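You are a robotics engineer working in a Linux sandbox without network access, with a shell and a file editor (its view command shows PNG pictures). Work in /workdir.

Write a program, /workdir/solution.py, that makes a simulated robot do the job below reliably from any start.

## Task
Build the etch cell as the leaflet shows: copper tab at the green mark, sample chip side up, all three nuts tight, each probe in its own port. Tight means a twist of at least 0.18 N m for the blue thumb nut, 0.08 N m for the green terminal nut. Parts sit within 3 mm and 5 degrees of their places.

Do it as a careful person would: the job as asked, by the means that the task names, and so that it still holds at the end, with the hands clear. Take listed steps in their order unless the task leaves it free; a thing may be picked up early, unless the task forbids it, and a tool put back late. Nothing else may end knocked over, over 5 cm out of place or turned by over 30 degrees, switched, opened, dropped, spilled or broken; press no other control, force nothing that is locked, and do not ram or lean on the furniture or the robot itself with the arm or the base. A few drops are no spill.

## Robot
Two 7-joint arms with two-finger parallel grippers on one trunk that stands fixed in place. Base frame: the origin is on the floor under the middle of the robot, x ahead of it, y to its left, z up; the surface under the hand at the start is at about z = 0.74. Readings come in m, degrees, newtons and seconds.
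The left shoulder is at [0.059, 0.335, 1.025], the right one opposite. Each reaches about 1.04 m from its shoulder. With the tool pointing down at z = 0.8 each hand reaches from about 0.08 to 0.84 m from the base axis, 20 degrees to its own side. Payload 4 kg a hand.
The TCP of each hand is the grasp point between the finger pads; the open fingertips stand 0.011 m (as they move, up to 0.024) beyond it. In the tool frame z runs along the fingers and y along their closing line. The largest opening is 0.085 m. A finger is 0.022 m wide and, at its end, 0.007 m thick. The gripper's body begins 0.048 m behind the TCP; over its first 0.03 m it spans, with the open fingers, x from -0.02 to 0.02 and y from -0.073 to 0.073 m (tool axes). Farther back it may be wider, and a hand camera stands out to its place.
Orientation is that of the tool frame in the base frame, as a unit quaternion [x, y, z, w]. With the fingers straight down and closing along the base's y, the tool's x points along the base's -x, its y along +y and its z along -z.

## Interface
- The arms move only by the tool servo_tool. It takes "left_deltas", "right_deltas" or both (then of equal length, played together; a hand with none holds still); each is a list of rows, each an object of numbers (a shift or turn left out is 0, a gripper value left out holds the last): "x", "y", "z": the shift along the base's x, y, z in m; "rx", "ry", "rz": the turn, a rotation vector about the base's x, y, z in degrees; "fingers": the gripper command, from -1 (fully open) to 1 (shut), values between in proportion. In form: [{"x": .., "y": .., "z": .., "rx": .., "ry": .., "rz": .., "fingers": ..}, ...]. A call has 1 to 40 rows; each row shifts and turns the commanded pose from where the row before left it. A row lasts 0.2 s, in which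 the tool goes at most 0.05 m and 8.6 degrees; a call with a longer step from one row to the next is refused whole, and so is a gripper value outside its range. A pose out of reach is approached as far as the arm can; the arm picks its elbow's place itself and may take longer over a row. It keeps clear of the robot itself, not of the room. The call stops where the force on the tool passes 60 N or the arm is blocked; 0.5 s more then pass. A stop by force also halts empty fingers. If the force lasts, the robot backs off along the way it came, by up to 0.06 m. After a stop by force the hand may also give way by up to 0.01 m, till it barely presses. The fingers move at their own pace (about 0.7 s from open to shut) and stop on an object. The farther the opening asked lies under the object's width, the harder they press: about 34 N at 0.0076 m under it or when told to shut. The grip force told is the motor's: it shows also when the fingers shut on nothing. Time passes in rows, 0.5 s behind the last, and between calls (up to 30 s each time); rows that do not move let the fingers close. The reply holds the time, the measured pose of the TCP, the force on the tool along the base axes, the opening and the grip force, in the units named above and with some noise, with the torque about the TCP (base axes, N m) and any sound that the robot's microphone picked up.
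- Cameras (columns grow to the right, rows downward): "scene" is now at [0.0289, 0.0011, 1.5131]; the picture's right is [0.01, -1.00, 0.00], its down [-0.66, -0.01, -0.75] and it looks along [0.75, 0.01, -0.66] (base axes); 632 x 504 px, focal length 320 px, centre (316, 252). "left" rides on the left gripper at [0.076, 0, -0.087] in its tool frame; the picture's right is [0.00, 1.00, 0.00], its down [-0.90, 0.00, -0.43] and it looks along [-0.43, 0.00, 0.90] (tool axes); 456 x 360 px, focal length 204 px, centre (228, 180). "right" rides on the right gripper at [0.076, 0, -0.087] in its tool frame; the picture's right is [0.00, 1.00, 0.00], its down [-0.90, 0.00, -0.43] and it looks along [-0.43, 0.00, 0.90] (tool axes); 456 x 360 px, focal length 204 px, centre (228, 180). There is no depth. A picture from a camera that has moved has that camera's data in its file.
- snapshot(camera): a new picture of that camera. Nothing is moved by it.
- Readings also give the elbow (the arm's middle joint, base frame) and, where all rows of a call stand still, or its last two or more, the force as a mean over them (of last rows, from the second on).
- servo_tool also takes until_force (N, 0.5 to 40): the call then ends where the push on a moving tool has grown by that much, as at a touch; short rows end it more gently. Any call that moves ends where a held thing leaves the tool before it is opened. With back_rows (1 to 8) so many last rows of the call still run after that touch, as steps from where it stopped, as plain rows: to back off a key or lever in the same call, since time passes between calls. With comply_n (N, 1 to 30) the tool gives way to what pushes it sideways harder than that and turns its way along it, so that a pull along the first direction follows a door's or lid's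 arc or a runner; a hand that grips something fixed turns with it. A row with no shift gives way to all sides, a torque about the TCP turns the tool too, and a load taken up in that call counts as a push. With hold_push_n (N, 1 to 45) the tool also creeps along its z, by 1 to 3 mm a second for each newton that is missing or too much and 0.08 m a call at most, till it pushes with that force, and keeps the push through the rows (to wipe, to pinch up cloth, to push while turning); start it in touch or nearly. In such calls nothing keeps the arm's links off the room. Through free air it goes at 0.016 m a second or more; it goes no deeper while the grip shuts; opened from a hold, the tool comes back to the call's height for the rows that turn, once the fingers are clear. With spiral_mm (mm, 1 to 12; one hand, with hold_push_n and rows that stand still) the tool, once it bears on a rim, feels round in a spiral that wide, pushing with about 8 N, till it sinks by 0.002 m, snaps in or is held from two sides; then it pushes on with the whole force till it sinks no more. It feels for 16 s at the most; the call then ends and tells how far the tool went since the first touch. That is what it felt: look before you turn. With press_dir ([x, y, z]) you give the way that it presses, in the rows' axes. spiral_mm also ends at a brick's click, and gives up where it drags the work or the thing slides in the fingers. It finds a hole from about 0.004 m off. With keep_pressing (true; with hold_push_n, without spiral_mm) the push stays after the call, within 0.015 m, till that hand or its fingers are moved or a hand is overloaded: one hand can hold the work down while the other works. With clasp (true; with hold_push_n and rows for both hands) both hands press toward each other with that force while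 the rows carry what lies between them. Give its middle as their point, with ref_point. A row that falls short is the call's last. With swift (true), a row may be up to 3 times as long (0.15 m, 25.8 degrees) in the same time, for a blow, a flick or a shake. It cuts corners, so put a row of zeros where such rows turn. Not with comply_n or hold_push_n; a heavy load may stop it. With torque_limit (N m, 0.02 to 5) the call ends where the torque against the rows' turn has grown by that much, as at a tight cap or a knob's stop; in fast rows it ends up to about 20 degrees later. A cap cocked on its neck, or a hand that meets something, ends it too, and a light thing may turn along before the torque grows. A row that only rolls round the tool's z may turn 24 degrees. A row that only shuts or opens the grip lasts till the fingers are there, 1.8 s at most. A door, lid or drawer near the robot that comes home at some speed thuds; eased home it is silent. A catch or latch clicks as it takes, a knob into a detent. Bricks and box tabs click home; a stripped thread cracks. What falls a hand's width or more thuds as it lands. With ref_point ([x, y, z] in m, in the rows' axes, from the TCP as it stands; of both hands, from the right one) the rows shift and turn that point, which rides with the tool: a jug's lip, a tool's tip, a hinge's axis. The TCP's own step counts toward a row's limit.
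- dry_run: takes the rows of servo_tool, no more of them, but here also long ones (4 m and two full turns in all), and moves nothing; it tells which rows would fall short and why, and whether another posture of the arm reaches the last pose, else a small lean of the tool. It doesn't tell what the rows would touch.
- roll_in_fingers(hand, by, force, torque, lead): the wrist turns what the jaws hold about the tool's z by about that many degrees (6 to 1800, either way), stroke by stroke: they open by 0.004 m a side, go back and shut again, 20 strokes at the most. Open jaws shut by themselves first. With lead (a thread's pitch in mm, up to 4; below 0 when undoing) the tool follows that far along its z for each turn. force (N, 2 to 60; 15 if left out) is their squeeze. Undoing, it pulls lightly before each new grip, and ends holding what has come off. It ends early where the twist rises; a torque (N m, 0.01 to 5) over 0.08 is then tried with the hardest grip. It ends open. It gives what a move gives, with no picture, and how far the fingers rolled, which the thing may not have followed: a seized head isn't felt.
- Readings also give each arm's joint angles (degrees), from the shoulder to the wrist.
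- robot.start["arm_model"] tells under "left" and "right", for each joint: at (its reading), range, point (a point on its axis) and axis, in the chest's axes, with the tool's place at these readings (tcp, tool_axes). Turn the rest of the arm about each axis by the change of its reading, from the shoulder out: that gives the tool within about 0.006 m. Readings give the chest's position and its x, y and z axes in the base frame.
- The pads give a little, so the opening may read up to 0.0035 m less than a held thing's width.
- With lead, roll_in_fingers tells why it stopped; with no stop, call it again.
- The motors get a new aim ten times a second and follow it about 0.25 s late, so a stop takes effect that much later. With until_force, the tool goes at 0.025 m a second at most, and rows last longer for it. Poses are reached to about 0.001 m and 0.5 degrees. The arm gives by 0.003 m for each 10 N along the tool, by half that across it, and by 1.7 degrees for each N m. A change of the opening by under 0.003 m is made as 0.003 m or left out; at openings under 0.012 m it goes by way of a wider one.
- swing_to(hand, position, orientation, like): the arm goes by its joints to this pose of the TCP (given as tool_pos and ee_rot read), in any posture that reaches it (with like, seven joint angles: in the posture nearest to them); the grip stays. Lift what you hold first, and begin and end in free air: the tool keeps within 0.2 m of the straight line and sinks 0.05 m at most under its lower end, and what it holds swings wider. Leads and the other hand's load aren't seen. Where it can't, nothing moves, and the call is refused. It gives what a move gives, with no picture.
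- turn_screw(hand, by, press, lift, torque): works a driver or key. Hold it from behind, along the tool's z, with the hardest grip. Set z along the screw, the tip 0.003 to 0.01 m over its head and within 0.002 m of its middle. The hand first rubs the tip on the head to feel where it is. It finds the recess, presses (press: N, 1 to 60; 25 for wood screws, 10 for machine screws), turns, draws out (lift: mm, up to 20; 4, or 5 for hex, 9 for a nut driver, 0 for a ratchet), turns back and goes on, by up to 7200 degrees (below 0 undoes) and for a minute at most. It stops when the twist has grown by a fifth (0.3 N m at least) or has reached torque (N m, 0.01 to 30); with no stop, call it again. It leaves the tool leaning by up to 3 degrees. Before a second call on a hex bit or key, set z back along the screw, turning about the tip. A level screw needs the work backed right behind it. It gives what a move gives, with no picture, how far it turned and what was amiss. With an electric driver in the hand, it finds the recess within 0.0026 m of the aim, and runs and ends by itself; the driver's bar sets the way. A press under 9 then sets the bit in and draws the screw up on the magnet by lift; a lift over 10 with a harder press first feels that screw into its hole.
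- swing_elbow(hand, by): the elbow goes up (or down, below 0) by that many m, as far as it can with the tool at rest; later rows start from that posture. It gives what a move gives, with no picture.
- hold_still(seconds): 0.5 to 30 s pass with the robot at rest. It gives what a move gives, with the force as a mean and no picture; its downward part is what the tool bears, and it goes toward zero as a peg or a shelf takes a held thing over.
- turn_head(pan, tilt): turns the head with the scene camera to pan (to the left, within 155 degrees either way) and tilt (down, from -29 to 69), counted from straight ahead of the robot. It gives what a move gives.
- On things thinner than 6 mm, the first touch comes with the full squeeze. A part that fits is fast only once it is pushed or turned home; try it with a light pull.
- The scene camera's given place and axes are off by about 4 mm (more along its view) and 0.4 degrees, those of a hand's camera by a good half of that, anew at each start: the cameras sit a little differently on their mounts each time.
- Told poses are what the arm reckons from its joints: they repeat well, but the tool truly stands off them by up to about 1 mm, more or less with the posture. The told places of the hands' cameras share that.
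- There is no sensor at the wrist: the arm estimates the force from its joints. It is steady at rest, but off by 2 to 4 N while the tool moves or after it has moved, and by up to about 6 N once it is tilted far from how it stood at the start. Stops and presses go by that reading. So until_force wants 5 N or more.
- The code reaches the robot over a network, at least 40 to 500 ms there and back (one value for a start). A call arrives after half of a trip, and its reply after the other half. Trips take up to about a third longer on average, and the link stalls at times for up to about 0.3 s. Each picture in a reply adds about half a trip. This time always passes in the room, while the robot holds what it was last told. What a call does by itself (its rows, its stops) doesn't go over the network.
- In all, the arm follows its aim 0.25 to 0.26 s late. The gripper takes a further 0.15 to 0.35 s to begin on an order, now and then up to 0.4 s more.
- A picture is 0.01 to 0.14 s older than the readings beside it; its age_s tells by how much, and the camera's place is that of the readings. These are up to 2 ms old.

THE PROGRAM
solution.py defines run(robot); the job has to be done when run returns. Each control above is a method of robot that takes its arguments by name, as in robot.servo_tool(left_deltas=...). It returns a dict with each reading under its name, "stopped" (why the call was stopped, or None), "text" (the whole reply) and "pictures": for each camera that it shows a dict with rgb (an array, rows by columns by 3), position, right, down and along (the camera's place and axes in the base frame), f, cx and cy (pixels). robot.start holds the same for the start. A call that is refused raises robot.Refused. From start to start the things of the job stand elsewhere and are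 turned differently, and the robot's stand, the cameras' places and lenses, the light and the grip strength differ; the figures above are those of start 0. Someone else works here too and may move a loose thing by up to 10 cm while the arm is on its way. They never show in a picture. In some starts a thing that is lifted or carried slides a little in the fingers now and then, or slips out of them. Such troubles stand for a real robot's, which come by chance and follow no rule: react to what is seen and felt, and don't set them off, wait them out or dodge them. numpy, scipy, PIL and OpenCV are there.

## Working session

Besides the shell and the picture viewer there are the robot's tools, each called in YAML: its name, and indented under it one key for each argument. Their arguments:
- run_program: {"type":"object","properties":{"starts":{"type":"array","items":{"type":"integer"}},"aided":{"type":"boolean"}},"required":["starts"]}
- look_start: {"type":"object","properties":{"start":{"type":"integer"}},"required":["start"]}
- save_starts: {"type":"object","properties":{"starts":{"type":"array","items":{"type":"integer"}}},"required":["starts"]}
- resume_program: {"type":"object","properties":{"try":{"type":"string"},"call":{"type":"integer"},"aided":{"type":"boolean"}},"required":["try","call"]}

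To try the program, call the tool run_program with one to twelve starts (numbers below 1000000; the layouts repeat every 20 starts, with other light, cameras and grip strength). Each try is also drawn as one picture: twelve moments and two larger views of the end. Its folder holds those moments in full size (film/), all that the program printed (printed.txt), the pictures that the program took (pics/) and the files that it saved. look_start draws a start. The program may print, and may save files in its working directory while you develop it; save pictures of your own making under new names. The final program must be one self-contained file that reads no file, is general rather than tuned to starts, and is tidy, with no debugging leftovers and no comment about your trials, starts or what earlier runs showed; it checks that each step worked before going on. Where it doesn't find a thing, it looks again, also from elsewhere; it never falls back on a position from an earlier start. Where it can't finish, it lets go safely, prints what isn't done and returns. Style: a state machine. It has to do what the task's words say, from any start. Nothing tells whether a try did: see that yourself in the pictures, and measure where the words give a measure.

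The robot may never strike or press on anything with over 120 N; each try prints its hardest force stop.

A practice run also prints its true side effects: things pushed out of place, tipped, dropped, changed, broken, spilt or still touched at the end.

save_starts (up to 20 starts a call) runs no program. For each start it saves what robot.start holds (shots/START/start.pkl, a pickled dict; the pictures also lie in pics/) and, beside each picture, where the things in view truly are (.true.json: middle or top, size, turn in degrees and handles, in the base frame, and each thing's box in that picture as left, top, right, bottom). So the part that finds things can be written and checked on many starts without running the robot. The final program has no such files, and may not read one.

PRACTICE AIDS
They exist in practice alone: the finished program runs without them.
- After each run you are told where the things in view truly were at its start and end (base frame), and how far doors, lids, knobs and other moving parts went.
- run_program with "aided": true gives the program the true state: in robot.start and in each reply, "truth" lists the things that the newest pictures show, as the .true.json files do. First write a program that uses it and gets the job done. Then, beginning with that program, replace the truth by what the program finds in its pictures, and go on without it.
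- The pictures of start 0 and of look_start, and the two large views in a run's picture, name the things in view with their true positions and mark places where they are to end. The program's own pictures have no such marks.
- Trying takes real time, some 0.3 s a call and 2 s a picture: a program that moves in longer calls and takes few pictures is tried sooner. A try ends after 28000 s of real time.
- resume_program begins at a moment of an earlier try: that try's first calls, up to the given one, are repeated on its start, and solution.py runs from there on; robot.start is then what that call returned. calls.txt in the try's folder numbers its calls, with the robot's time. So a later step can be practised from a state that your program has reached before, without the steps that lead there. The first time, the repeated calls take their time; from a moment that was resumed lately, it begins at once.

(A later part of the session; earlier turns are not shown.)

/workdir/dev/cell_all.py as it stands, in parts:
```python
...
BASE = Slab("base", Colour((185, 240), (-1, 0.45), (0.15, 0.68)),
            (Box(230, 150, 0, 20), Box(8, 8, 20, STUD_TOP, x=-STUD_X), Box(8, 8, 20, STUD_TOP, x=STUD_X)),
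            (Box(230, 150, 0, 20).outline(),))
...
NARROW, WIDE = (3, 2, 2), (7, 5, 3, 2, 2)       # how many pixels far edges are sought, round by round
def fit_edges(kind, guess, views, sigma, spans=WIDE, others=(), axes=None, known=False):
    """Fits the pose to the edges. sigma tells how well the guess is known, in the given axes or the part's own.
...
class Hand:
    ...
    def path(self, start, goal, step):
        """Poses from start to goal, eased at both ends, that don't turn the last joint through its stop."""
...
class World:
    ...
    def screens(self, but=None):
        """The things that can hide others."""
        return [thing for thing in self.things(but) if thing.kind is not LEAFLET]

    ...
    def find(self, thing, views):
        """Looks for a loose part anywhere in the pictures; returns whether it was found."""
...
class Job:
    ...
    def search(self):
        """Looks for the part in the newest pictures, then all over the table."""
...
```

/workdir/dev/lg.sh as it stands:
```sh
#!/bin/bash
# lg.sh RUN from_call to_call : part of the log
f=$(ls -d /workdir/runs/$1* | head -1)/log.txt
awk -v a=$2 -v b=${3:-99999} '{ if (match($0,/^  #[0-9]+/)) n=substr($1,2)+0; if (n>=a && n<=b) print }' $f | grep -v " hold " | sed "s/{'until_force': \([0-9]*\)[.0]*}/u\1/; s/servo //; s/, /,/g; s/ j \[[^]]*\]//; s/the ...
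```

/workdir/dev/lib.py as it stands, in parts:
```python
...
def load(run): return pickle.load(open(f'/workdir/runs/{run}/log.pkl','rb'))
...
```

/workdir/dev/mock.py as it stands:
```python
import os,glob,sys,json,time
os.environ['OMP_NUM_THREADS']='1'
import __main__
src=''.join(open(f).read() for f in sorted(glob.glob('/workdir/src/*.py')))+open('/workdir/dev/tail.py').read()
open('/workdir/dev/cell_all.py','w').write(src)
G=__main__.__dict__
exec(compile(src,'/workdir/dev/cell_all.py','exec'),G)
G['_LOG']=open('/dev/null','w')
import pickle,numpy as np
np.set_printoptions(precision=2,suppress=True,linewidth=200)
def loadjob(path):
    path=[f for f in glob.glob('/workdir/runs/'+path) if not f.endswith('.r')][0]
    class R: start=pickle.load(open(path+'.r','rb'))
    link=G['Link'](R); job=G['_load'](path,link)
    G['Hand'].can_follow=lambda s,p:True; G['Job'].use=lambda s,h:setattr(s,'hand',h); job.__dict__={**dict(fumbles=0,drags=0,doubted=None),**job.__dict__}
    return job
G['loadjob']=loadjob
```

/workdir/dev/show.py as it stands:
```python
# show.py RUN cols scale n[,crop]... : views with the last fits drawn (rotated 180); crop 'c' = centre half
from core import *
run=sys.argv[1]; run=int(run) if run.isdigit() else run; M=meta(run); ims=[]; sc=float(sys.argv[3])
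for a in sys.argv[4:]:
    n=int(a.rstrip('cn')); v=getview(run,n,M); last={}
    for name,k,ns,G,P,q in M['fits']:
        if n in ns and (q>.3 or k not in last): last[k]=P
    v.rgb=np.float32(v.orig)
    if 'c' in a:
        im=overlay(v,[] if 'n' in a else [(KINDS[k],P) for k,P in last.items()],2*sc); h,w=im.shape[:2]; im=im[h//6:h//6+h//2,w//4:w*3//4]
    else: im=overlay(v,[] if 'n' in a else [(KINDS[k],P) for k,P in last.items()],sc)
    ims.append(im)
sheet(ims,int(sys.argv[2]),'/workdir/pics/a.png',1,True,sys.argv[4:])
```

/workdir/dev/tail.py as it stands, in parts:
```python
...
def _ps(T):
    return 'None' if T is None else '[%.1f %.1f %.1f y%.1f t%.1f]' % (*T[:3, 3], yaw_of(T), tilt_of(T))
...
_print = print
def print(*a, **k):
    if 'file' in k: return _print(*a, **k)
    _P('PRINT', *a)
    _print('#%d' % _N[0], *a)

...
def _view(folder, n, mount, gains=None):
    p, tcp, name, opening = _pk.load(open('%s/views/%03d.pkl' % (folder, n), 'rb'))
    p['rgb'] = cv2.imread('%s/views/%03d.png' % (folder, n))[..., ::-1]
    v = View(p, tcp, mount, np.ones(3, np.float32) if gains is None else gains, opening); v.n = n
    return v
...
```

```bash
cd /workdir/dev; python3 - <<'E'
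import glob,re,os
for f in sorted(glob.glob('/workdir/runs/0[23]*/log.txt')):
    L=open(f).read().split('\n')
    for i,l in enumerate(L):
        if l.startswith('== INSERT') and 'probe' in l:
            j=i+1
            while j<len(L) and not L[j].startswith('=='): j+=1
            blk=L[i:j]; 
            u9=[b for b in blk if "'until_force': 9" in b and 'STOP' in b]
            if u9:
                z0=[b for b in blk if b.startswith('  #')][0]
                z=lambda b: float(re.search(r'pos \[([^]]*)\]',b)[1].split(',')[2])
                k=j+1
                while k<len(L) and not L[k].startswith('=='): k+=1
                print(os.path.basename(os.path.dirname(f)),l[10:36],'depth at bind %.1f'%(7+z(z0)-z(u9[0])),re.search(r'F (\[[^]]*\])',u9[0])[1],'thud' if any('thud' in b for b in blk) else '','|',L[j][:14],'|',L[k][:12],[x for x in L[j:k] if 'PRINT' in x])
E
./lg.sh 031_start86 900 1060 150 | grep -v "^    patch\|^    round\|dry\|^    any" | awk '!/^  #/ || /open [0-7]/ || /STOP/' | sed -n 1,90p
```

```text
021_start40 yellow probe call 918 real depth at bind 19.9 [-2.2, -1.4, 1.5]  | == ALIGN yello | == FINISH ye ['PRINT yellow probe: it does not sit in the fingers as it should']
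024_start137 black probe call 962 real  depth at bind 11.6 [1.5, -2.9, 0.0]  | == ALIGN black | == INSERT bl []
024_start137 black probe call 976 real  depth at bind 10.4 [2.5, -4.1, 1.0]  | == ALIGN black | == INSERT bl []
024_start137 black probe call 996 real  depth at bind 10.4 [2.3, -2.8, -0.3]  | == ALIGN black | == INSERT bl []
024_start137 black probe call 1010 real depth at bind 10.6 [2.3, -2.8, -0.7]  | == RECOVER bla | == SURVEY bl []
026_start146 red probe call 1517 real 2 depth at bind 17.4 [1.4, 1.6, 1.1]  | == CHECK red p | == NEXT_STEP []
031_start89 black probe call 872 real  depth at bind 7.5 [1.7, -0.2, 1.7] thud | == CHECK black | == RECOVER b ['PRINT black probe: it is not seen in its seat']
== CHOOSE blue probe call 902 real 3827
== PICK blue probe call 903 real 3828
    plan right seat grip (1.78 0.00 -72.09 | 0.0 5.0 0.0) take [764.5 -278.0 822.1 y-149.9 t5.0] leave [670.7 -78.1 873.8 y-89.9 t5.0]
  #904 t1945 r n1  pos [761.1,-268.7,922.0] F [-0.4,0.5,-0.4] open 23.9 gf 0 
  #905 t1949 r n19  pos [764.2,-277.5,854.0] F [-1.2,-0.8,0.0] open 23.9 gf 0 
  #908 t1952 r n7 u7 pos [764.9,-277.4,826.5] F [0.2,0.5,-0.1] open 23.9 gf 0 
  #909 t1954 r n4 u7 pos [764.8,-277.9,821.9] F [-0.2,0.6,-1.1] open 23.9 gf 0 
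  #910 t1955 r n1  pos [764.8,-277.7,821.7] F [0.5,0.0,-1.0] open 14.1 gf 35 
  #911 t1957 r n7  pos [764.8,-277.6,877.0] F [-0.6,0.7,-1.2] open 14.1 gf 34 
    edge blue probe [913] q0.85 [762.6 -278.4 805.2 y-149.9 t0.4] d(0.45 0.03 0.00 | -0.0 -0.0 -0.0)
== ALIGN blue probe call 913 real 3842
  #914 t1963 r n20  pos [670.4,-77.9,963.9] F [0.0,-0.2,-0.5] open 14.1 gf 34 
    edge blue probe [916] q0.95 [671.0 -81.0 891.7 y-89.7 t0.3] d(0.35 0.10 0.00 | -0.0 0.0 0.0)
    edge base [916] q1.00 [669.9 -91.1 740.0 y-89.9 t0.0] d(-0.21 0.44 -0.04 | 0.0 0.0 0.0)
    edge base [916] q1.00 [669.9 -91.1 740.0 y-89.9 t0.0] d(-0.20 0.44 -0.04 | 0.0 0.0 0.0)
    edge grey lid [916] q1.00 [670.8 -91.3 830.0 y-90.0 t0.0] d(0.08 -0.41 0.00 | 0.0 0.0 -0.0)
  #917 t1966 r n10 u7 pos [670.4,-76.9,923.0] F [-0.5,1.0,-0.7] open 14.1 gf 35 
    edge base [919] q1.00 [669.7 -91.4 739.8 y-89.9 t0.0] d(0.26 -0.23 -0.19 | 0.0 0.0 0.0)
    edge grey lid [919] q1.00 [670.4 -91.6 829.8 y-90.1 t0.0] d(0.04 -0.14 0.00 | 0.0 0.0 -0.1)
  #920 t1968 r n1 u7 pos [670.6,-76.8,922.3] F [-0.6,1.0,-0.7] open 14.1 gf 35 
    edge base [922] q1.00 [669.7 -91.4 740.0 y-89.9 t0.0] d(0.05 0.03 0.03 | 0.0 0.0 -0.0)
    edge grey lid [922] q1.00 [670.4 -91.5 830.0 y-90.1 t0.0] d(-0.14 -0.00 0.00 | 0.0 0.0 -0.0)
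  #923 t1970 r n1 u7 pos [670.4,-77.1,920.3] F [-0.7,0.1,-1.4] open 14.1 gf 34 
    edge base [925] q1.00 [669.8 -91.5 740.0 y-89.9 t0.0] d(0.10 0.09 -0.04 | 0.0 0.0 0.0)
    edge grey lid [925] q1.00 [670.6 -91.5 830.0 y-89.9 t0.0] d(-0.06 0.03 0.00 | 0.0 0.0 0.1)
== INSERT blue probe call 925 real 3859
  #926 t1974 r n9 u7 pos [670.2,-77.3,910.5] F [-1.1,-0.4,-0.4] open 14.1 gf 35 
    edge blue probe [928] q0.75 [670.3 -80.4 839.2 y-90.2 t0.2] d(0.37 0.17 0.00 | -0.0 -0.0 0.0)
  #929 t1978 r n12 u9 pos [670.1,-77.1,877.2] F [0.0,0.0,-0.2] open 14.1 gf 35 
  #930 t1979 r n4 u7 pos [670.3,-76.8,873.5] F [-0.4,-0.3,0.9] open 14.1 gf 35 
  #931 t1980 r n1  pos [670.3,-76.8,873.4] F [-0.4,-0.3,0.9] open 23.5 gf 0 
  #932 t1982 r n3 u7 pos [670.6,-77.2,885.4] F [-0.5,0.6,-2.0] open 23.5 gf 0 
== CHECK blue probe call 932 real 3874
  #933 t1983 r n3  pos [670.3,-77.0,922.6] F [-0.1,-1.1,0.1] open 23.5 gf 0 
    edge base [940] q0.98 [669.6 -91.4 740.0 y-89.9 t0.0] d(-0.13 -0.16 -0.04 | 0.0 0.0 -0.0)
    edge base [940] q0.98 [669.6 -91.4 740.0 y-89.9 t0.0] d(-0.13 -0.16 -0.04 | 0.0 0.0 -0.0)
    edge grey lid [940] q1.00 [670.9 -91.4 830.0 y-90.1 t0.0] d(0.04 0.50 0.00 | 0.0 0.0 -0.2)
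    edge blue probe [937,940] q0.96 [670.8 -80.5 801.6 y-90.1 t0.9] d(0.55 -0.16 -0.35 | 0.2 -0.8 0.0)
== NEXT_STEP blue probe call 940 real 3885
== LOCATE red probe call 940 real 3885
== CHOOSE red probe call 947 real 3896
== PICK red probe call 948 real 3896
    plan right seat grip (1.78 0.00 -72.09 | 0.0 5.0 0.0) take [764.7 -366.3 822.1 y-164.9 t5.0] leave [671.0 -55.2 874.0 y-89.9 t5.0]
  #949 t2008 r n1  pos [761.3,-356.8,922.3] F [-1.2,0.6,0.3] open 23.5 gf 0 
  #950 t2013 r n21  pos [764.7,-366.8,854.9] F [0.0,0.1,0.2] open 23.5 gf 0 
  #953 t2016 r n7 u7 pos [765.1,-366.9,827.2] F [-1.3,1.1,0.8] open 23.5 gf 0 
  #954 t2018 r n4 u7 pos [765.8,-366.6,822.0] F [-0.3,1.3,0.7] open 23.5 gf 0 
  #955 t2019 r n1  pos [765.8,-366.6,822.0] F [-0.3,1.3,0.9] open 14.1 gf 35 
  #956 t2021 r n7  pos [765.7,-366.5,877.5] F [-0.4,-0.3,-0.9] open 14.1 gf 35 
    edge red probe [958] q0.84 [763.3 -366.6 804.8 y-164.7 t0.1] d(0.09 -0.08 0.00 | -0.0 -0.0 -0.0)
== ALIGN red probe call 958 real 3911
  #959 t2028 r n25  pos [671.1,-54.7,963.8] F [0.0,0.9,-0.1] open 14.1 gf 36 
    edge red probe [961] q0.83 [670.9 -56.9 892.0 y-90.1 t0.1] d(-0.40 0.04 -0.00 | -0.0 0.0 0.0)
    edge base [961] q1.00 [669.9 -91.4 740.0 y-89.9 t0.0] d(-0.02 0.28 0.05 | 0.0 0.0 -0.0)
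    edge base [961] q1.00 [669.9 -91.4 740.0 y-89.9 t0.0] d(-0.02 0.27 0.04 | 0.0 0.0 -0.0)
    edge grey lid [961] q1.00 [670.7 -91.6 830.0 y-90.0 t0.0] d(0.19 -0.43 0.00 | 0.0 0.0 0.1)
  #962 t2032 r n10 u7 pos [670.8,-54.5,923.8] F [-1.2,-0.1,-0.1] open 14.1 gf 35 
    edge base [964] q1.00 [669.8 -91.0 739.8 y-89.9 t0.0] d(-0.35 -0.12 -0.18 | 0.0 0.0 0.1)
    edge grey lid [964] q0.00 [670.6 -91.3 829.8 y-89.9 t0.0] d(0.00 0.00 0.00 | 0.0 0.0 0.0)
  #965 t2034 r n1 u7 pos [670.3,-54.3,922.0] F [-2.1,0.5,-0.1] open 14.1 gf 35 
    edge base [967] q1.00 [669.6 -91.1 739.9 y-90.0 t0.0] d(0.06 -0.13 -0.12 | 0.0 0.0 -0.1)
    edge grey lid [967] q0.00 [670.5 -91.3 829.9 y-90.0 t0.0] d(-0.00 0.00 0.00 | 0.0 0.0 -0.0)
  #968 t2035 r n1 u7 pos [670.5,-54.5,921.2] F [-1.6,0.3,-0.2] open 14.1 gf 35 
    edge base [970] q1.00 [669.6 -91.4 740.2 y-90.0 t0.0] d(0.29 -0.05 0.19 | 0.0 0.0 -0.0)
    edge grey lid [970] q0.00 [670.4 -91.6 830.2 y-90.0 t0.0] d(0.00 0.00 0.00 | 0.0 0.0 0.0)
  #971 t2037 r n1 u7 pos [670.7,-55.8,919.7] F [-0.6,0.0,1.5] open 14.1 gf 35 
    edge base [973] q1.00 [669.7 -91.3 739.9 y-89.9 t0.0] d(-0.11 0.15 -0.12 | 0.0 0.0 0.0)
    edge grey lid [973] q0.00 [670.6 -91.5 829.9 y-90.0 t0.0] d(0.00 0.00 0.00 | 0.0 0.0 -0.0)
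== INSERT red probe call 973 real 3934
  #974 t2041 r n8 u7 pos [670.9,-55.1,910.4] F [-0.2,-0.8,0.1] open 14.1 gf 35 
    edge red probe [976] q0.64 [670.7 -57.7 838.5 y-90.1 t0.2] d(0.79 -0.01 0.00 | -0.0 -0.0 -0.0)
    edge red probe [976] q0.78 [670.6 -59.1 838.9 y-90.1 t2.0] d(2.14 -0.02 0.36 | -0.0 -2.0 -0.0)
    edge red probe [976] q0.81 [670.6 -59.3 838.5 y-90.1 t1.9] d(2.32 -0.02 4.01 | -0.0 -1.9 -0.0)
    edge red probe [976] q0.87 [670.7 -57.0 843.6 y-90.1 t0.2] d(0.01 -0.01 1.10 | -0.0 -0.2 0.0)
    edge red probe [976] q0.62 [670.6 -62.2 831.4 y-90.1 t4.5] d(5.25 -0.02 0.91 | -0.0 -4.5 -0.0)
  #977 t2044 r n6 u25 pos [670.4,-55.5,928.3] F [-0.2,0.6,0.3] open 14.1 gf 35 
PRINT red probe: it does not go in
== RECOVER red probe call 977 real 3952
  #978 t2050 r n28  pos [765.5,-366.5,876.1] F [-0.7,1.0,0.3] open 14.1 gf 35 
  #979 t2054 r n17 u7 pos [765.9,-366.6,827.4] F [-0.1,0.1,0.0] open 14.1 gf 35 
  #980 t2056 r n6 u7 pos [766.0,-366.5,822.2] F [0.4,0.5,0.0] open 14.1 gf 35 
  #981 t2057 r n1  pos [766.0,-366.5,822.2] F [0.4,0.4,-0.2] open 23.5 gf 0 
  #982 t2058 r n4 u7 pos [765.4,-366.6,833.9] F [0.7,1.3,-1.4] open 23.5 gf 0 
  #983 t2060 r n4  pos [765.8,-366.3,922.0] F [-0.7,-0.6,-1.3] open 23.5 gf 0 
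== NEXT_STEP red probe call 983 real 3971
== LOCATE red probe call 983 real 3971
== CHOOSE red probe call 990 real 3980
== PICK red probe call 991 real 3981
    plan right seat grip (1.78 0.00 -72.09 | 0.0 5.0 0.0) take [765.2 -366.9 822.1 y-164.9 t5.0] leave [670.6 -55.2 874.0 y-89.9 t5.0]
  #992 t2072 r n1  pos [765.5,-357.3,922.0] F [-0.8,0.5,-1.4] open 23.9 gf 0 
```

```bash
cd /workdir/dev; ./lg.sh 031_start99 185 330 130 | grep -v "^    patch\|^    round\|dry\|^    any\|found" | awk '!/^  #/ || /open [0-7]/ || /STOP/' | grep -v "edge.*q0.[0-4]" | grep -v "edge \(white\|grey\|cell\|plate\)" | head -70; ls ../runs/031_start99/views | grep png | sed -n '40,75p' | tr '\n' ' '
```

```text
    edge black seal plate [188,191] q0.98 [750.2 235.2 756.1 y90.0 t0.0] d(-0.08 0.01 0.12 | 0.0 0.0 0.0)
    edge black seal plate [188,191] q0.98 [750.2 235.2 756.1 y90.0 t0.4] d(-0.09 -0.00 0.14 | -0.4 -0.0 0.0)
    edge black seal plate [188,191] q0.98 [750.2 235.2 756.1 y90.0 t0.3] d(-0.01 -0.01 0.01 | -0.3 -0.0 -0.0)
== CHOOSE black seal plate call 191 real 530
== PICK black seal plate call 192 real 531
    plan left seat grip (-0.00 0.00 -22.18 | 0.0 0.0 0.0) take [750.1 235.2 778.2 y90.0 t0.0] leave [632.7 -36.8 798.0 y86.4 t0.0]
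  #193 t363 l n1  pos [747.9,225.6,882.8] F [1.3,0.6,-0.3] open 54.5 gf 0 
  #194 t365 l n7  pos [750.9,235.5,808.8] F [0.1,-0.9,-0.4] open 54.5 gf 0 
    edge black seal plate [196] q0.89 [750.1 235.3 756.0 y90.0 t0.0] d(0.12 0.08 0.00 | -0.0 0.0 0.0)
  #197 t369 l n7 u7 pos [750.6,235.6,782.3] F [0.8,1.8,0.3] open 54.5 gf 0 
  #198 t370 l n4 u7 pos [750.3,235.0,777.7] F [-0.3,0.4,0.6] open 54.5 gf 0 
  #199 t372 l n1  pos [750.4,234.7,777.8] F [0.1,0.9,-0.3] open 44.1 gf 22 
  #200 t374 l n7  pos [749.8,234.7,833.0] F [-0.1,0.2,-1.3] open 44.1 gf 21 
    edge black seal plate [202] q0.95 [750.4 235.6 811.6 y90.1 t0.9] d(0.03 -0.22 0.91 | -0.5 0.6 0.1)
== ALIGN black seal plate call 202 real 544
  #203 t380 l n20  pos [640.9,-18.3,868.7] F [-0.5,0.0,0.5] open 13.9 gf 2 STOP stopped in row 18 (left hand): the held thing left
PRINT black seal plate: the left hand did not get where it was sent: stopped in row 18 (left hand): the held thing left the tool; 
== RECOVER black seal plate call 203 real 549
== NEXT_STEP black seal plate call 203 real 549
== LOCATE black seal plate call 203 real 549
  #204 t384 swing l n0  pos [419.9,519.6,980.2] F [0.8,0.7,-0.4] open 0.0 gf 16 
    edge base [211] q0.67 [632.8 -36.7 740.1 y-93.7 t0.0] d(-0.06 0.07 0.11 | 0.0 0.0 -0.1)
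    edge base [211] q0.67 [632.8 -36.7 740.1 y-93.7 t0.0] d(-0.06 0.07 0.11 | 0.0 0.0 -0.1)
PRINT black seal plate: the base is not where it was
== RECOVER black seal plate call 211 real 566
== SURVEY black seal plate call 211 real 566
PRINT black seal plate: the base was not seen
== RECOVER black seal plate call 239 real 616
== SURVEY black seal plate call 239 real 616
    edge base [244,247,250,253] q0.63 [643.6 -37.4 745.0 y86.4 t0.0] d(-1.27 -1.74 5.01 | 0.0 0.0 2.4)
    edge base [244,247,250,253] q0.52 [884.8 128.9 747.9 y87.5 t0.0] d(-7.01 -3.05 7.94 | 0.0 0.0 -0.5)
    edge base [244,247,250,253] q0.58 [736.5 576.7 741.8 y0.2 t0.0] d(-1.49 0.72 1.80 | 0.0 0.0 0.2)
    edge base [244,247,250,253,258,261,264,267] q0.58 [896.0 140.6 741.7 y88.3 t0.0] d(-3.07 -10.10 1.69 | 0.0 0.0 0.3)
PRINT black seal plate: the base was not seen
== RECOVER black seal plate call 267 real 667
== SURVEY black seal plate call 267 real 667
    edge base [272,275,278,281] q0.53 [847.8 574.8 741.3 y0.4 t0.0] d(9.84 14.77 1.33 | 0.0 0.0 0.4)
    edge base [272,275,278,281] q0.52 [886.4 119.9 739.7 y89.5 t0.0] d(0.02 -4.35 -0.30 | 0.0 0.0 1.5)
    edge base [272,275,278,281,286,289,292,295] q0.69 [633.7 -36.6 740.8 y86.3 t0.0] d(-0.51 -3.73 0.85 | 0.0 0.0 -1.7)
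    edge base [272,275,278,281,286,289,292,295] q0.53 [847.8 574.8 741.3 y0.4 t0.0] d(9.84 14.77 1.33 | 0.0 0.0 0.4)
    edge base [272,275,278,281,286,289,292,295] q0.52 [881.2 54.0 740.9 y93.7 t0.0] d(2.08 -3.17 0.90 | 0.0 0.0 5.7)
    edge black seal plate [272,275,278,281,286,289,292,295] q0.85 [697.5 -4.0 761.6 y86.5 t0.0] d(-0.18 4.48 9.63 | 0.0 0.0 -1.5)
    edge black seal plate [272,275,278,281,286,289,292,295] q0.88 [697.4 -4.0 761.9 y86.3 t0.8] d(-0.17 4.56 9.87 | 0.8 0.3 -1.7)
    edge black seal plate [272,275,278,281,286,289,292,295] q0.88 [697.4 -4.0 761.9 y86.3 t0.8] d(0.01 0.09 0.25 | 0.7 0.3 -0.2)
    edge black seal plate [272,275,278,281,286,289,292,295] q0.58 [702.1 16.4 754.7 y85.2 t9.4] d(-3.57 -0.24 2.67 | -9.1 2.5 -2.6
    edge black seal plate [272,275,278,281,286,289,292,295] q0.57 [701.8 16.2 755.3 y85.4 t9.1] d(0.51 -2.03 -4.62 | -8.9 1.9 -0.8
    edge black seal plate [272,275,278,281,286,289,292,295] q0.54 [699.9 11.5 758.3 y89.8 t7.7] d(-7.41 1.77 8.25 | -4.5 7.9 2.1)
    edge black seal plate [272,275,278,281,286,289,292,295] q0.57 [701.8 16.2 755.2 y85.4 t9.2] d(-3.83 0.03 3.19 | -9.0 2.1 -2.5)
    edge black seal plate [272,275,278,281,286,289,292,295] q0.57 [701.9 16.2 755.1 y85.4 t9.2] d(-3.81 -0.01 2.18 | -8.6 -11.8 -3
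== NEXT_STEP black seal plate call 295 real 735
== LOCATE black seal plate call 295 real 735
    edge black seal plate [299,302] q0.98 [697.2 -3.9 760.6 y86.5 t0.0] d(0.10 0.25 -1.33 | 0.0 0.0 0.2)
    edge black seal plate [299,302] q0.99 [697.2 -3.8 760.5 y86.5 t0.3] d(0.15 0.25 -1.39 | 0.2 0.1 0.2)
    edge black seal plate [299,302] q0.99 [697.2 -3.8 760.5 y86.5 t0.3] d(0.05 0.00 -0.06 | 0.2 0.1 0.0)
== CHOOSE black seal plate call 302 real 761
== PICK black seal plate call 303 real 762
    plan right seat grip (24.00 -0.00 -24.18 | -0.0 -0.0 -180.0) take [695.8 -27.8 784.7 y-93.5 t0.0] leave [632.1 -60.6 801.0 y-9
  #304 t592 r n1  pos [690.9,3.9,888.1] F [-0.6,1.4,0.1] open 54.5 gf 0 
  #305 t594 r n8  pos [695.6,-27.8,815.2] F [-2.3,1.0,0.9] open 54.5 gf 0 
    edge black seal plate [307] q0.95 [697.0 -4.0 760.5 y86.5 t0.0] d(-0.16 0.22 0.00 | -0.0 0.0 -0.0)
  #308 t598 r n7 u7 pos [696.1,-27.6,788.5] F [-1.6,-1.3,2.7] open 54.5 gf 0 
  #309 t599 r n4 u7 pos [696.6,-27.6,788.2] F [-0.5,-1.1,8.1] open 54.8 gf 1 
  #310 t601 r n1  pos [696.6,-27.4,788.2] F [-0.5,-1.8,8.3] open 0.0 gf 12 
== RECOVER black seal plate call 310 real 778
  #311 t603 r n1  pos [696.6,-27.7,788.2] F [0.4,-1.8,0.6] open 53.9 gf 0 
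  #312 t605 r n4 u7 pos [696.0,-28.0,795.6] F [-0.2,-1.7,-1.6] open 53.9 gf 0 
  #313 t606 r n4  pos [695.9,-27.5,868.6] F [-1.0,1.3,-1.1] open 53.9 gf 0 
== NEXT_STEP black seal plate call 313 real 784
== LOCATE black seal plate call 313 real 784
    edge black seal plate [317,320] q0.97 [704.8 -4.5 760.7 y84.8 t0.0] d(-0.10 -7.74 0.19 | 0.0 0.0 -1.7)
1040.png 1049.png 1052.png 1056.png 1059.png 1064.png 1070.png 1073.png 1076.png 1079.png 108.png 1082.png 1085.png 1094.png 1097.png 1101.png 1104.png 1109.png 1115.png 1118.png 1121.png 1124.png 1133.png 1136.png 114.png 1140.png 1143.png 117.png 120.png 123.png 132.png 135.png 140.png 143.png 148.png 154.png 
```

```bash
cd /workdir/dev; ./lg.sh 031_start99 313 360 130 | grep -v "^    patch\|^    round\|dry\|^    any\|found" | awk '!/^  #/ || /open [0-7]/ || /STOP/' | head -30; python3 show.py 031_start99 4 1.0 208n 211n 216n 219n 230n 233n 302n 307n; ./lg.sh 031_start99 211 239 130 | grep "edge base"
```

```text
  #313 t606 r n4  pos [695.9,-27.5,868.6] F [-1.0,1.3,-1.1] open 53.9 gf 0 
== NEXT_STEP black seal plate call 313 real 784
== LOCATE black seal plate call 313 real 784
    edge black seal plate [317,320] q0.97 [704.8 -4.5 760.7 y84.8 t0.0] d(-0.10 -7.74 0.19 | 0.0 0.0 -1.7)
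    edge black seal plate [317,320] q0.97 [704.8 -4.4 760.7 y84.8 t0.7] d(-0.05 -7.73 0.19 | 0.7 0.1 -1.7)
    edge black seal plate [317,320] q0.97 [704.8 -4.4 760.7 y84.8 t0.7] d(0.05 0.01 -0.01 | 0.6 0.1 -0.0)
== CHOOSE black seal plate call 320 real 794
== PICK black seal plate call 321 real 795
    plan right seat grip (2.76 0.00 -23.43 | 11.8 0.0 -179.6) take [704.6 -7.2 784.1 y-95.2 t7.5] leave [633.5 -39.4 800.3 y-93.7 
  #322 t619 r n1  pos [686.6,0.9,886.8] F [-0.8,0.1,-0.1] open 53.9 gf 0 
  #323 t623 r n17  pos [704.7,-7.6,815.4] F [-0.5,0.0,0.7] open 53.9 gf 0 
    edge black seal plate [325] q0.98 [705.0 -4.3 760.7 y84.8 t0.0] d(0.13 -0.11 0.00 | 0.0 0.0 -0.0)
  #326 t627 r n7 u7 pos [705.6,-7.1,787.9] F [0.2,-0.3,1.3] open 53.9 gf 0 
  #327 t629 r n4 u7 pos [704.4,-6.7,781.9] F [1.1,-0.3,-0.7] open 53.9 gf 0 
  #328 t631 r n1  pos [704.6,-7.3,782.7] F [-0.7,-0.8,-0.7] open 44.1 gf 22 
  #329 t633 r n7  pos [704.6,-6.8,837.2] F [-0.7,-0.9,-3.9] open 44.1 gf 22 
    edge black seal plate [331] q0.92 [705.1 -3.4 814.7 y84.8 t0.1] d(0.74 0.13 -0.03 | 0.2 0.0 0.1)
== ALIGN black seal plate call 331 real 815
  #332 t637 r n10  pos [633.0,-41.1,875.3] F [0.5,-1.2,-0.8] open 44.1 gf 22 
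    edge black seal plate [334] q0.93 [633.4 -36.9 853.2 y86.3 t0.1] d(-0.00 -0.05 -0.07 | 0.3 -0.0 0.0)
    edge base [334] q1.00 [632.7 -36.7 739.8 y-93.7 t0.0] d(0.15 -1.02 -0.18 | 0.0 0.0 0.0)
    edge base [334] q1.00 [632.7 -36.7 739.8 y-93.7 t0.0] d(0.14 -1.01 -0.19 | 0.0 0.0 0.1)
  #335 t641 r n8 u7 pos [631.8,-40.6,845.0] F [-1.2,-0.9,-0.1] open 44.1 gf 21 
    edge base [337] q0.93 [632.8 -36.9 740.4 y-93.7 t0.0] d(0.13 0.13 0.35 | 0.0 0.0 -0.0)
== INSERT black seal plate call 337 real 829
  #338 t645 r n11 u7 pos [632.4,-40.5,833.8] F [-1.3,-0.6,0.8] open 44.1 gf 22 
    edge black seal plate [340] q0.90 [632.8 -36.7 812.0 y86.3 t0.3] d(-0.02 0.02 0.22 | 0.1 0.1 -0.0)
  #341 t650 r n11 u9 pos [631.7,-40.4,801.8] F [1.1,0.7,-1.9] open 44.1 gf 22 
  #342 t651 r n4 u7 pos [632.0,-40.5,798.6] F [0.4,-0.1,-1.4] open 44.1 gf 21 
  #343 t652 r n1  pos [632.0,-40.7,798.7] F [0.3,0.2,-0.4] open 54.5 gf 0 
    edge base [216,219,222,225] q0.41 [638.5 -38.1 744.9 y83.7 t0.0] d(-2.00 -0.74 4.93 | 0.0 0.0 -0.3)
    edge base [216,219,222,225] q0.28 [720.3 19.8 740.1 y9.2 t0.0] d(2.25 -0.50 0.15 | 0.0 0.0 1.2)
    edge base [216,219,222,225] q0.48 [679.3 108.9 736.5 y0.0 t0.0] d(-2.66 -3.10 -3.50 | 0.0 0.0 0.0)
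    edge base [216,219,222,225] q0.21 [648.7 53.4 745.9 y86.8 t0.0] d(5.53 -2.54 5.91 | 0.0 0.0 -1.2)
    edge base [216,219,222,225,230,233,236,239] q0.38 [639.8 -38.0 744.3 y83.7 t0.0] d(-2.23 2.03 4.33 | 0.0 0.0 -0.3)
    edge base [216,219,222,225,230,233,236,239] q0.30 [733.4 -47.1 741.9 y82.3 t0.0] d(0.86 0.74 1.88 | 0.0 0.0 -1.7)
    edge base [216,219,222,225,230,233,236,239] q0.29 [632.4 -160.1 736.0 y94.9 t0.0] d(0.10 1.60 -3.99 | 0.0 0.0 -1.1)
    edge base [216,219,222,225,230,233,236,239] q0.46 [755.2 65.0 742.3 y86.5 t0.0] d(-7.00 -1.46 2.25 | 0.0 0.0 -1.5)
```

View /workdir/pics/a.png

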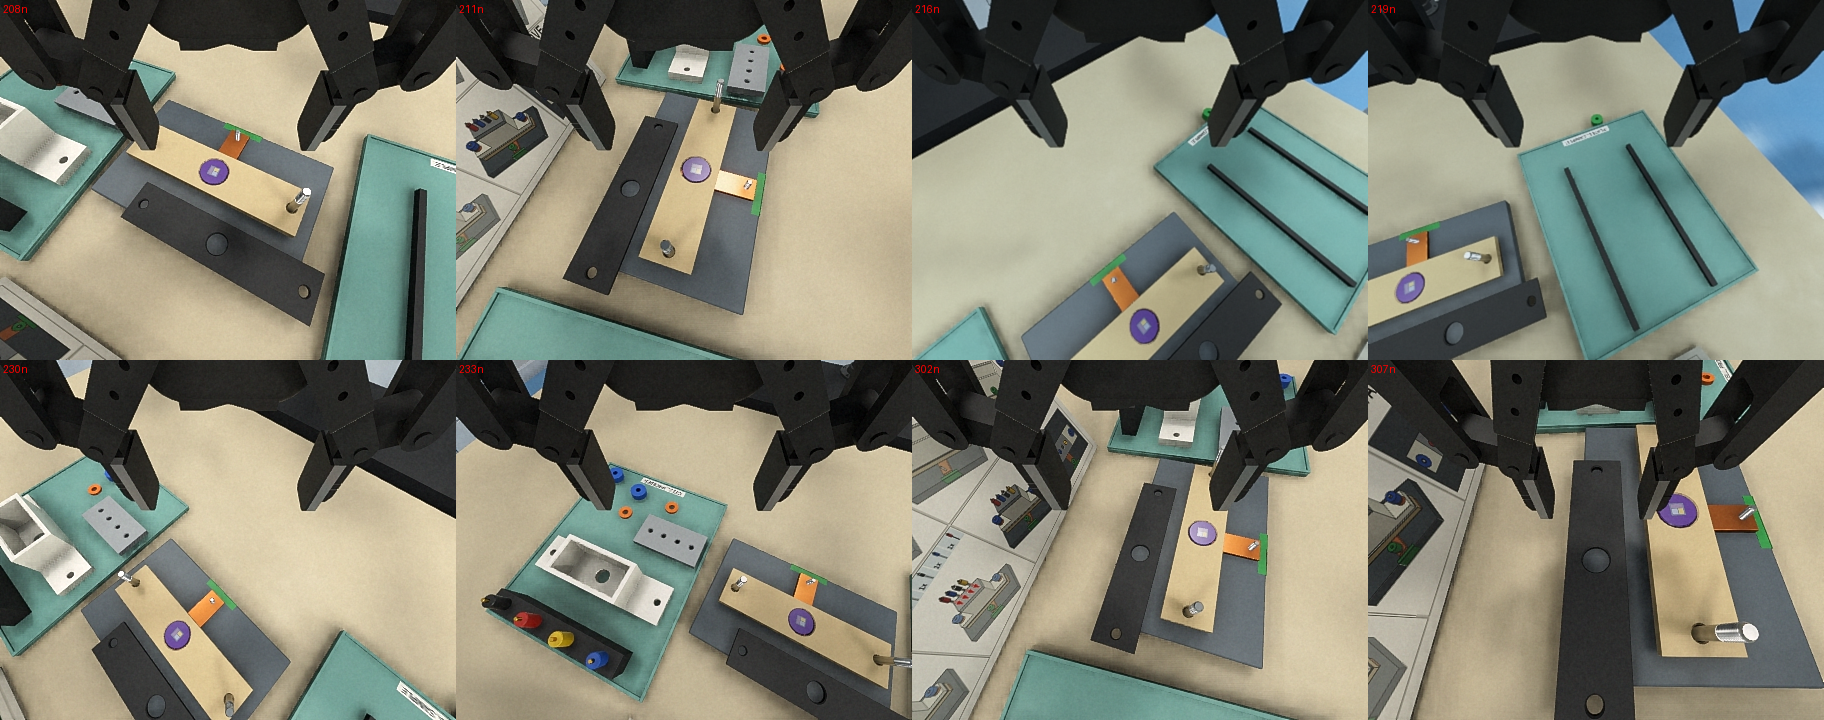

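```bash
cd /workdir/dev; cat > t43.py <<'E'
import mock,glob,os,pickle,sys
name='031_start99'; d='/workdir/runs/'+name
job=loadjob(name+'/states/0211_SURVEY'); w=job.world; H={h.name:h for h in job.hands}
def V(ns): return [_view(d,n,H[pickle.load(open('%s/views/%03d.pkl'%(d,n),'rb'))[2]].mount) for n in ns]
for ns in ([208,211],[216,219,222,225],[216,219,222,225,230,233,236,239],[244,247,250,253],[244,247,250,253,258,261,264,267],[272,275,278,281,286,289,292,295]):
    views=V(ns)
    for sp in (WIDE,NARROW):
        f=fit_edges(BASE,w.base.pose,views,(10,10,3,0,0,5),sp); _print(ns,'%.2f'%f.quality,_ps(f.pose))
        f=fit_edges(BASE,w.base.pose,views,(10,10,3,0,0,5),sp,others=w.screens(but=w.base)[2:5]); _print('    screens','%.2f'%f.quality,_ps(f.pose))
name='031_start89'; d='/workdir/runs/'+name
job=loadjob(name+'/states/0886_RECOVER'); w=job.world; H={h.name:h for h in job.hands}
_print(w.find(job.thing,V([883,886])),_ps(job.thing.pose))
E
python3 t43.py
```

```text
[208, 211] 0.68 [632.8 -36.6 740.1 y-93.6 t0.0]
    screens 0.66 [632.8 -36.6 740.0 y-93.6 t0.0]
[208, 211] 0.68 [632.8 -36.6 740.1 y-93.6 t0.0]
    screens 0.66 [632.8 -36.6 740.0 y-93.6 t0.0]
[216, 219, 222, 225] 0.72 [634.1 -37.7 741.8 y-93.6 t0.0]
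    screens 0.72 [634.1 -37.7 741.8 y-93.6 t0.0]
[216, 219, 222, 225] 0.71 [634.0 -37.4 740.9 y-93.6 t0.0]
    screens 0.71 [634.0 -37.4 740.9 y-93.6 t0.0]
[216, 219, 222, 225, 230, 233, 236, 239] 0.74 [633.3 -36.9 740.3 y-93.7 t0.0]
    screens 0.73 [633.3 -36.9 740.3 y-93.7 t0.0]
[216, 219, 222, 225, 230, 233, 236, 239] 0.73 [633.3 -36.9 740.2 y-93.7 t0.0]
    screens 0.72 [633.3 -36.9 740.2 y-93.7 t0.0]
[244, 247, 250, 253] 0.54 [633.9 -37.1 740.7 y-93.7 t0.0]
    screens 0.54 [633.9 -37.1 740.7 y-93.7 t0.0]
[244, 247, 250, 253] 0.54 [633.9 -37.1 740.7 y-93.7 t0.0]
    screens 0.54 [633.9 -37.1 740.7 y-93.7 t0.0]
[244, 247, 250, 253, 258, 261, 264, 267] 0.58 [633.5 -36.7 741.0 y-93.5 t0.0]
    screens 0.58 [633.5 -36.7 741.0 y-93.5 t0.0]
[244, 247, 250, 253, 258, 261, 264, 267] 0.57 [633.4 -36.7 741.0 y-93.5 t0.0]
    screens 0.57 [633.4 -36.7 741.0 y-93.5 t0.0]
[272, 275, 278, 281, 286, 289, 292, 295] 0.69 [633.7 -36.6 740.8 y-93.7 t0.0]
    screens 0.69 [633.7 -36.6 740.8 y-93.7 t0.0]
[272, 275, 278, 281, 286, 289, 292, 295] 0.69 [633.7 -36.6 740.9 y-93.7 t0.0]
    screens 0.69 [633.7 -36.6 740.8 y-93.7 t0.0]
False None
```

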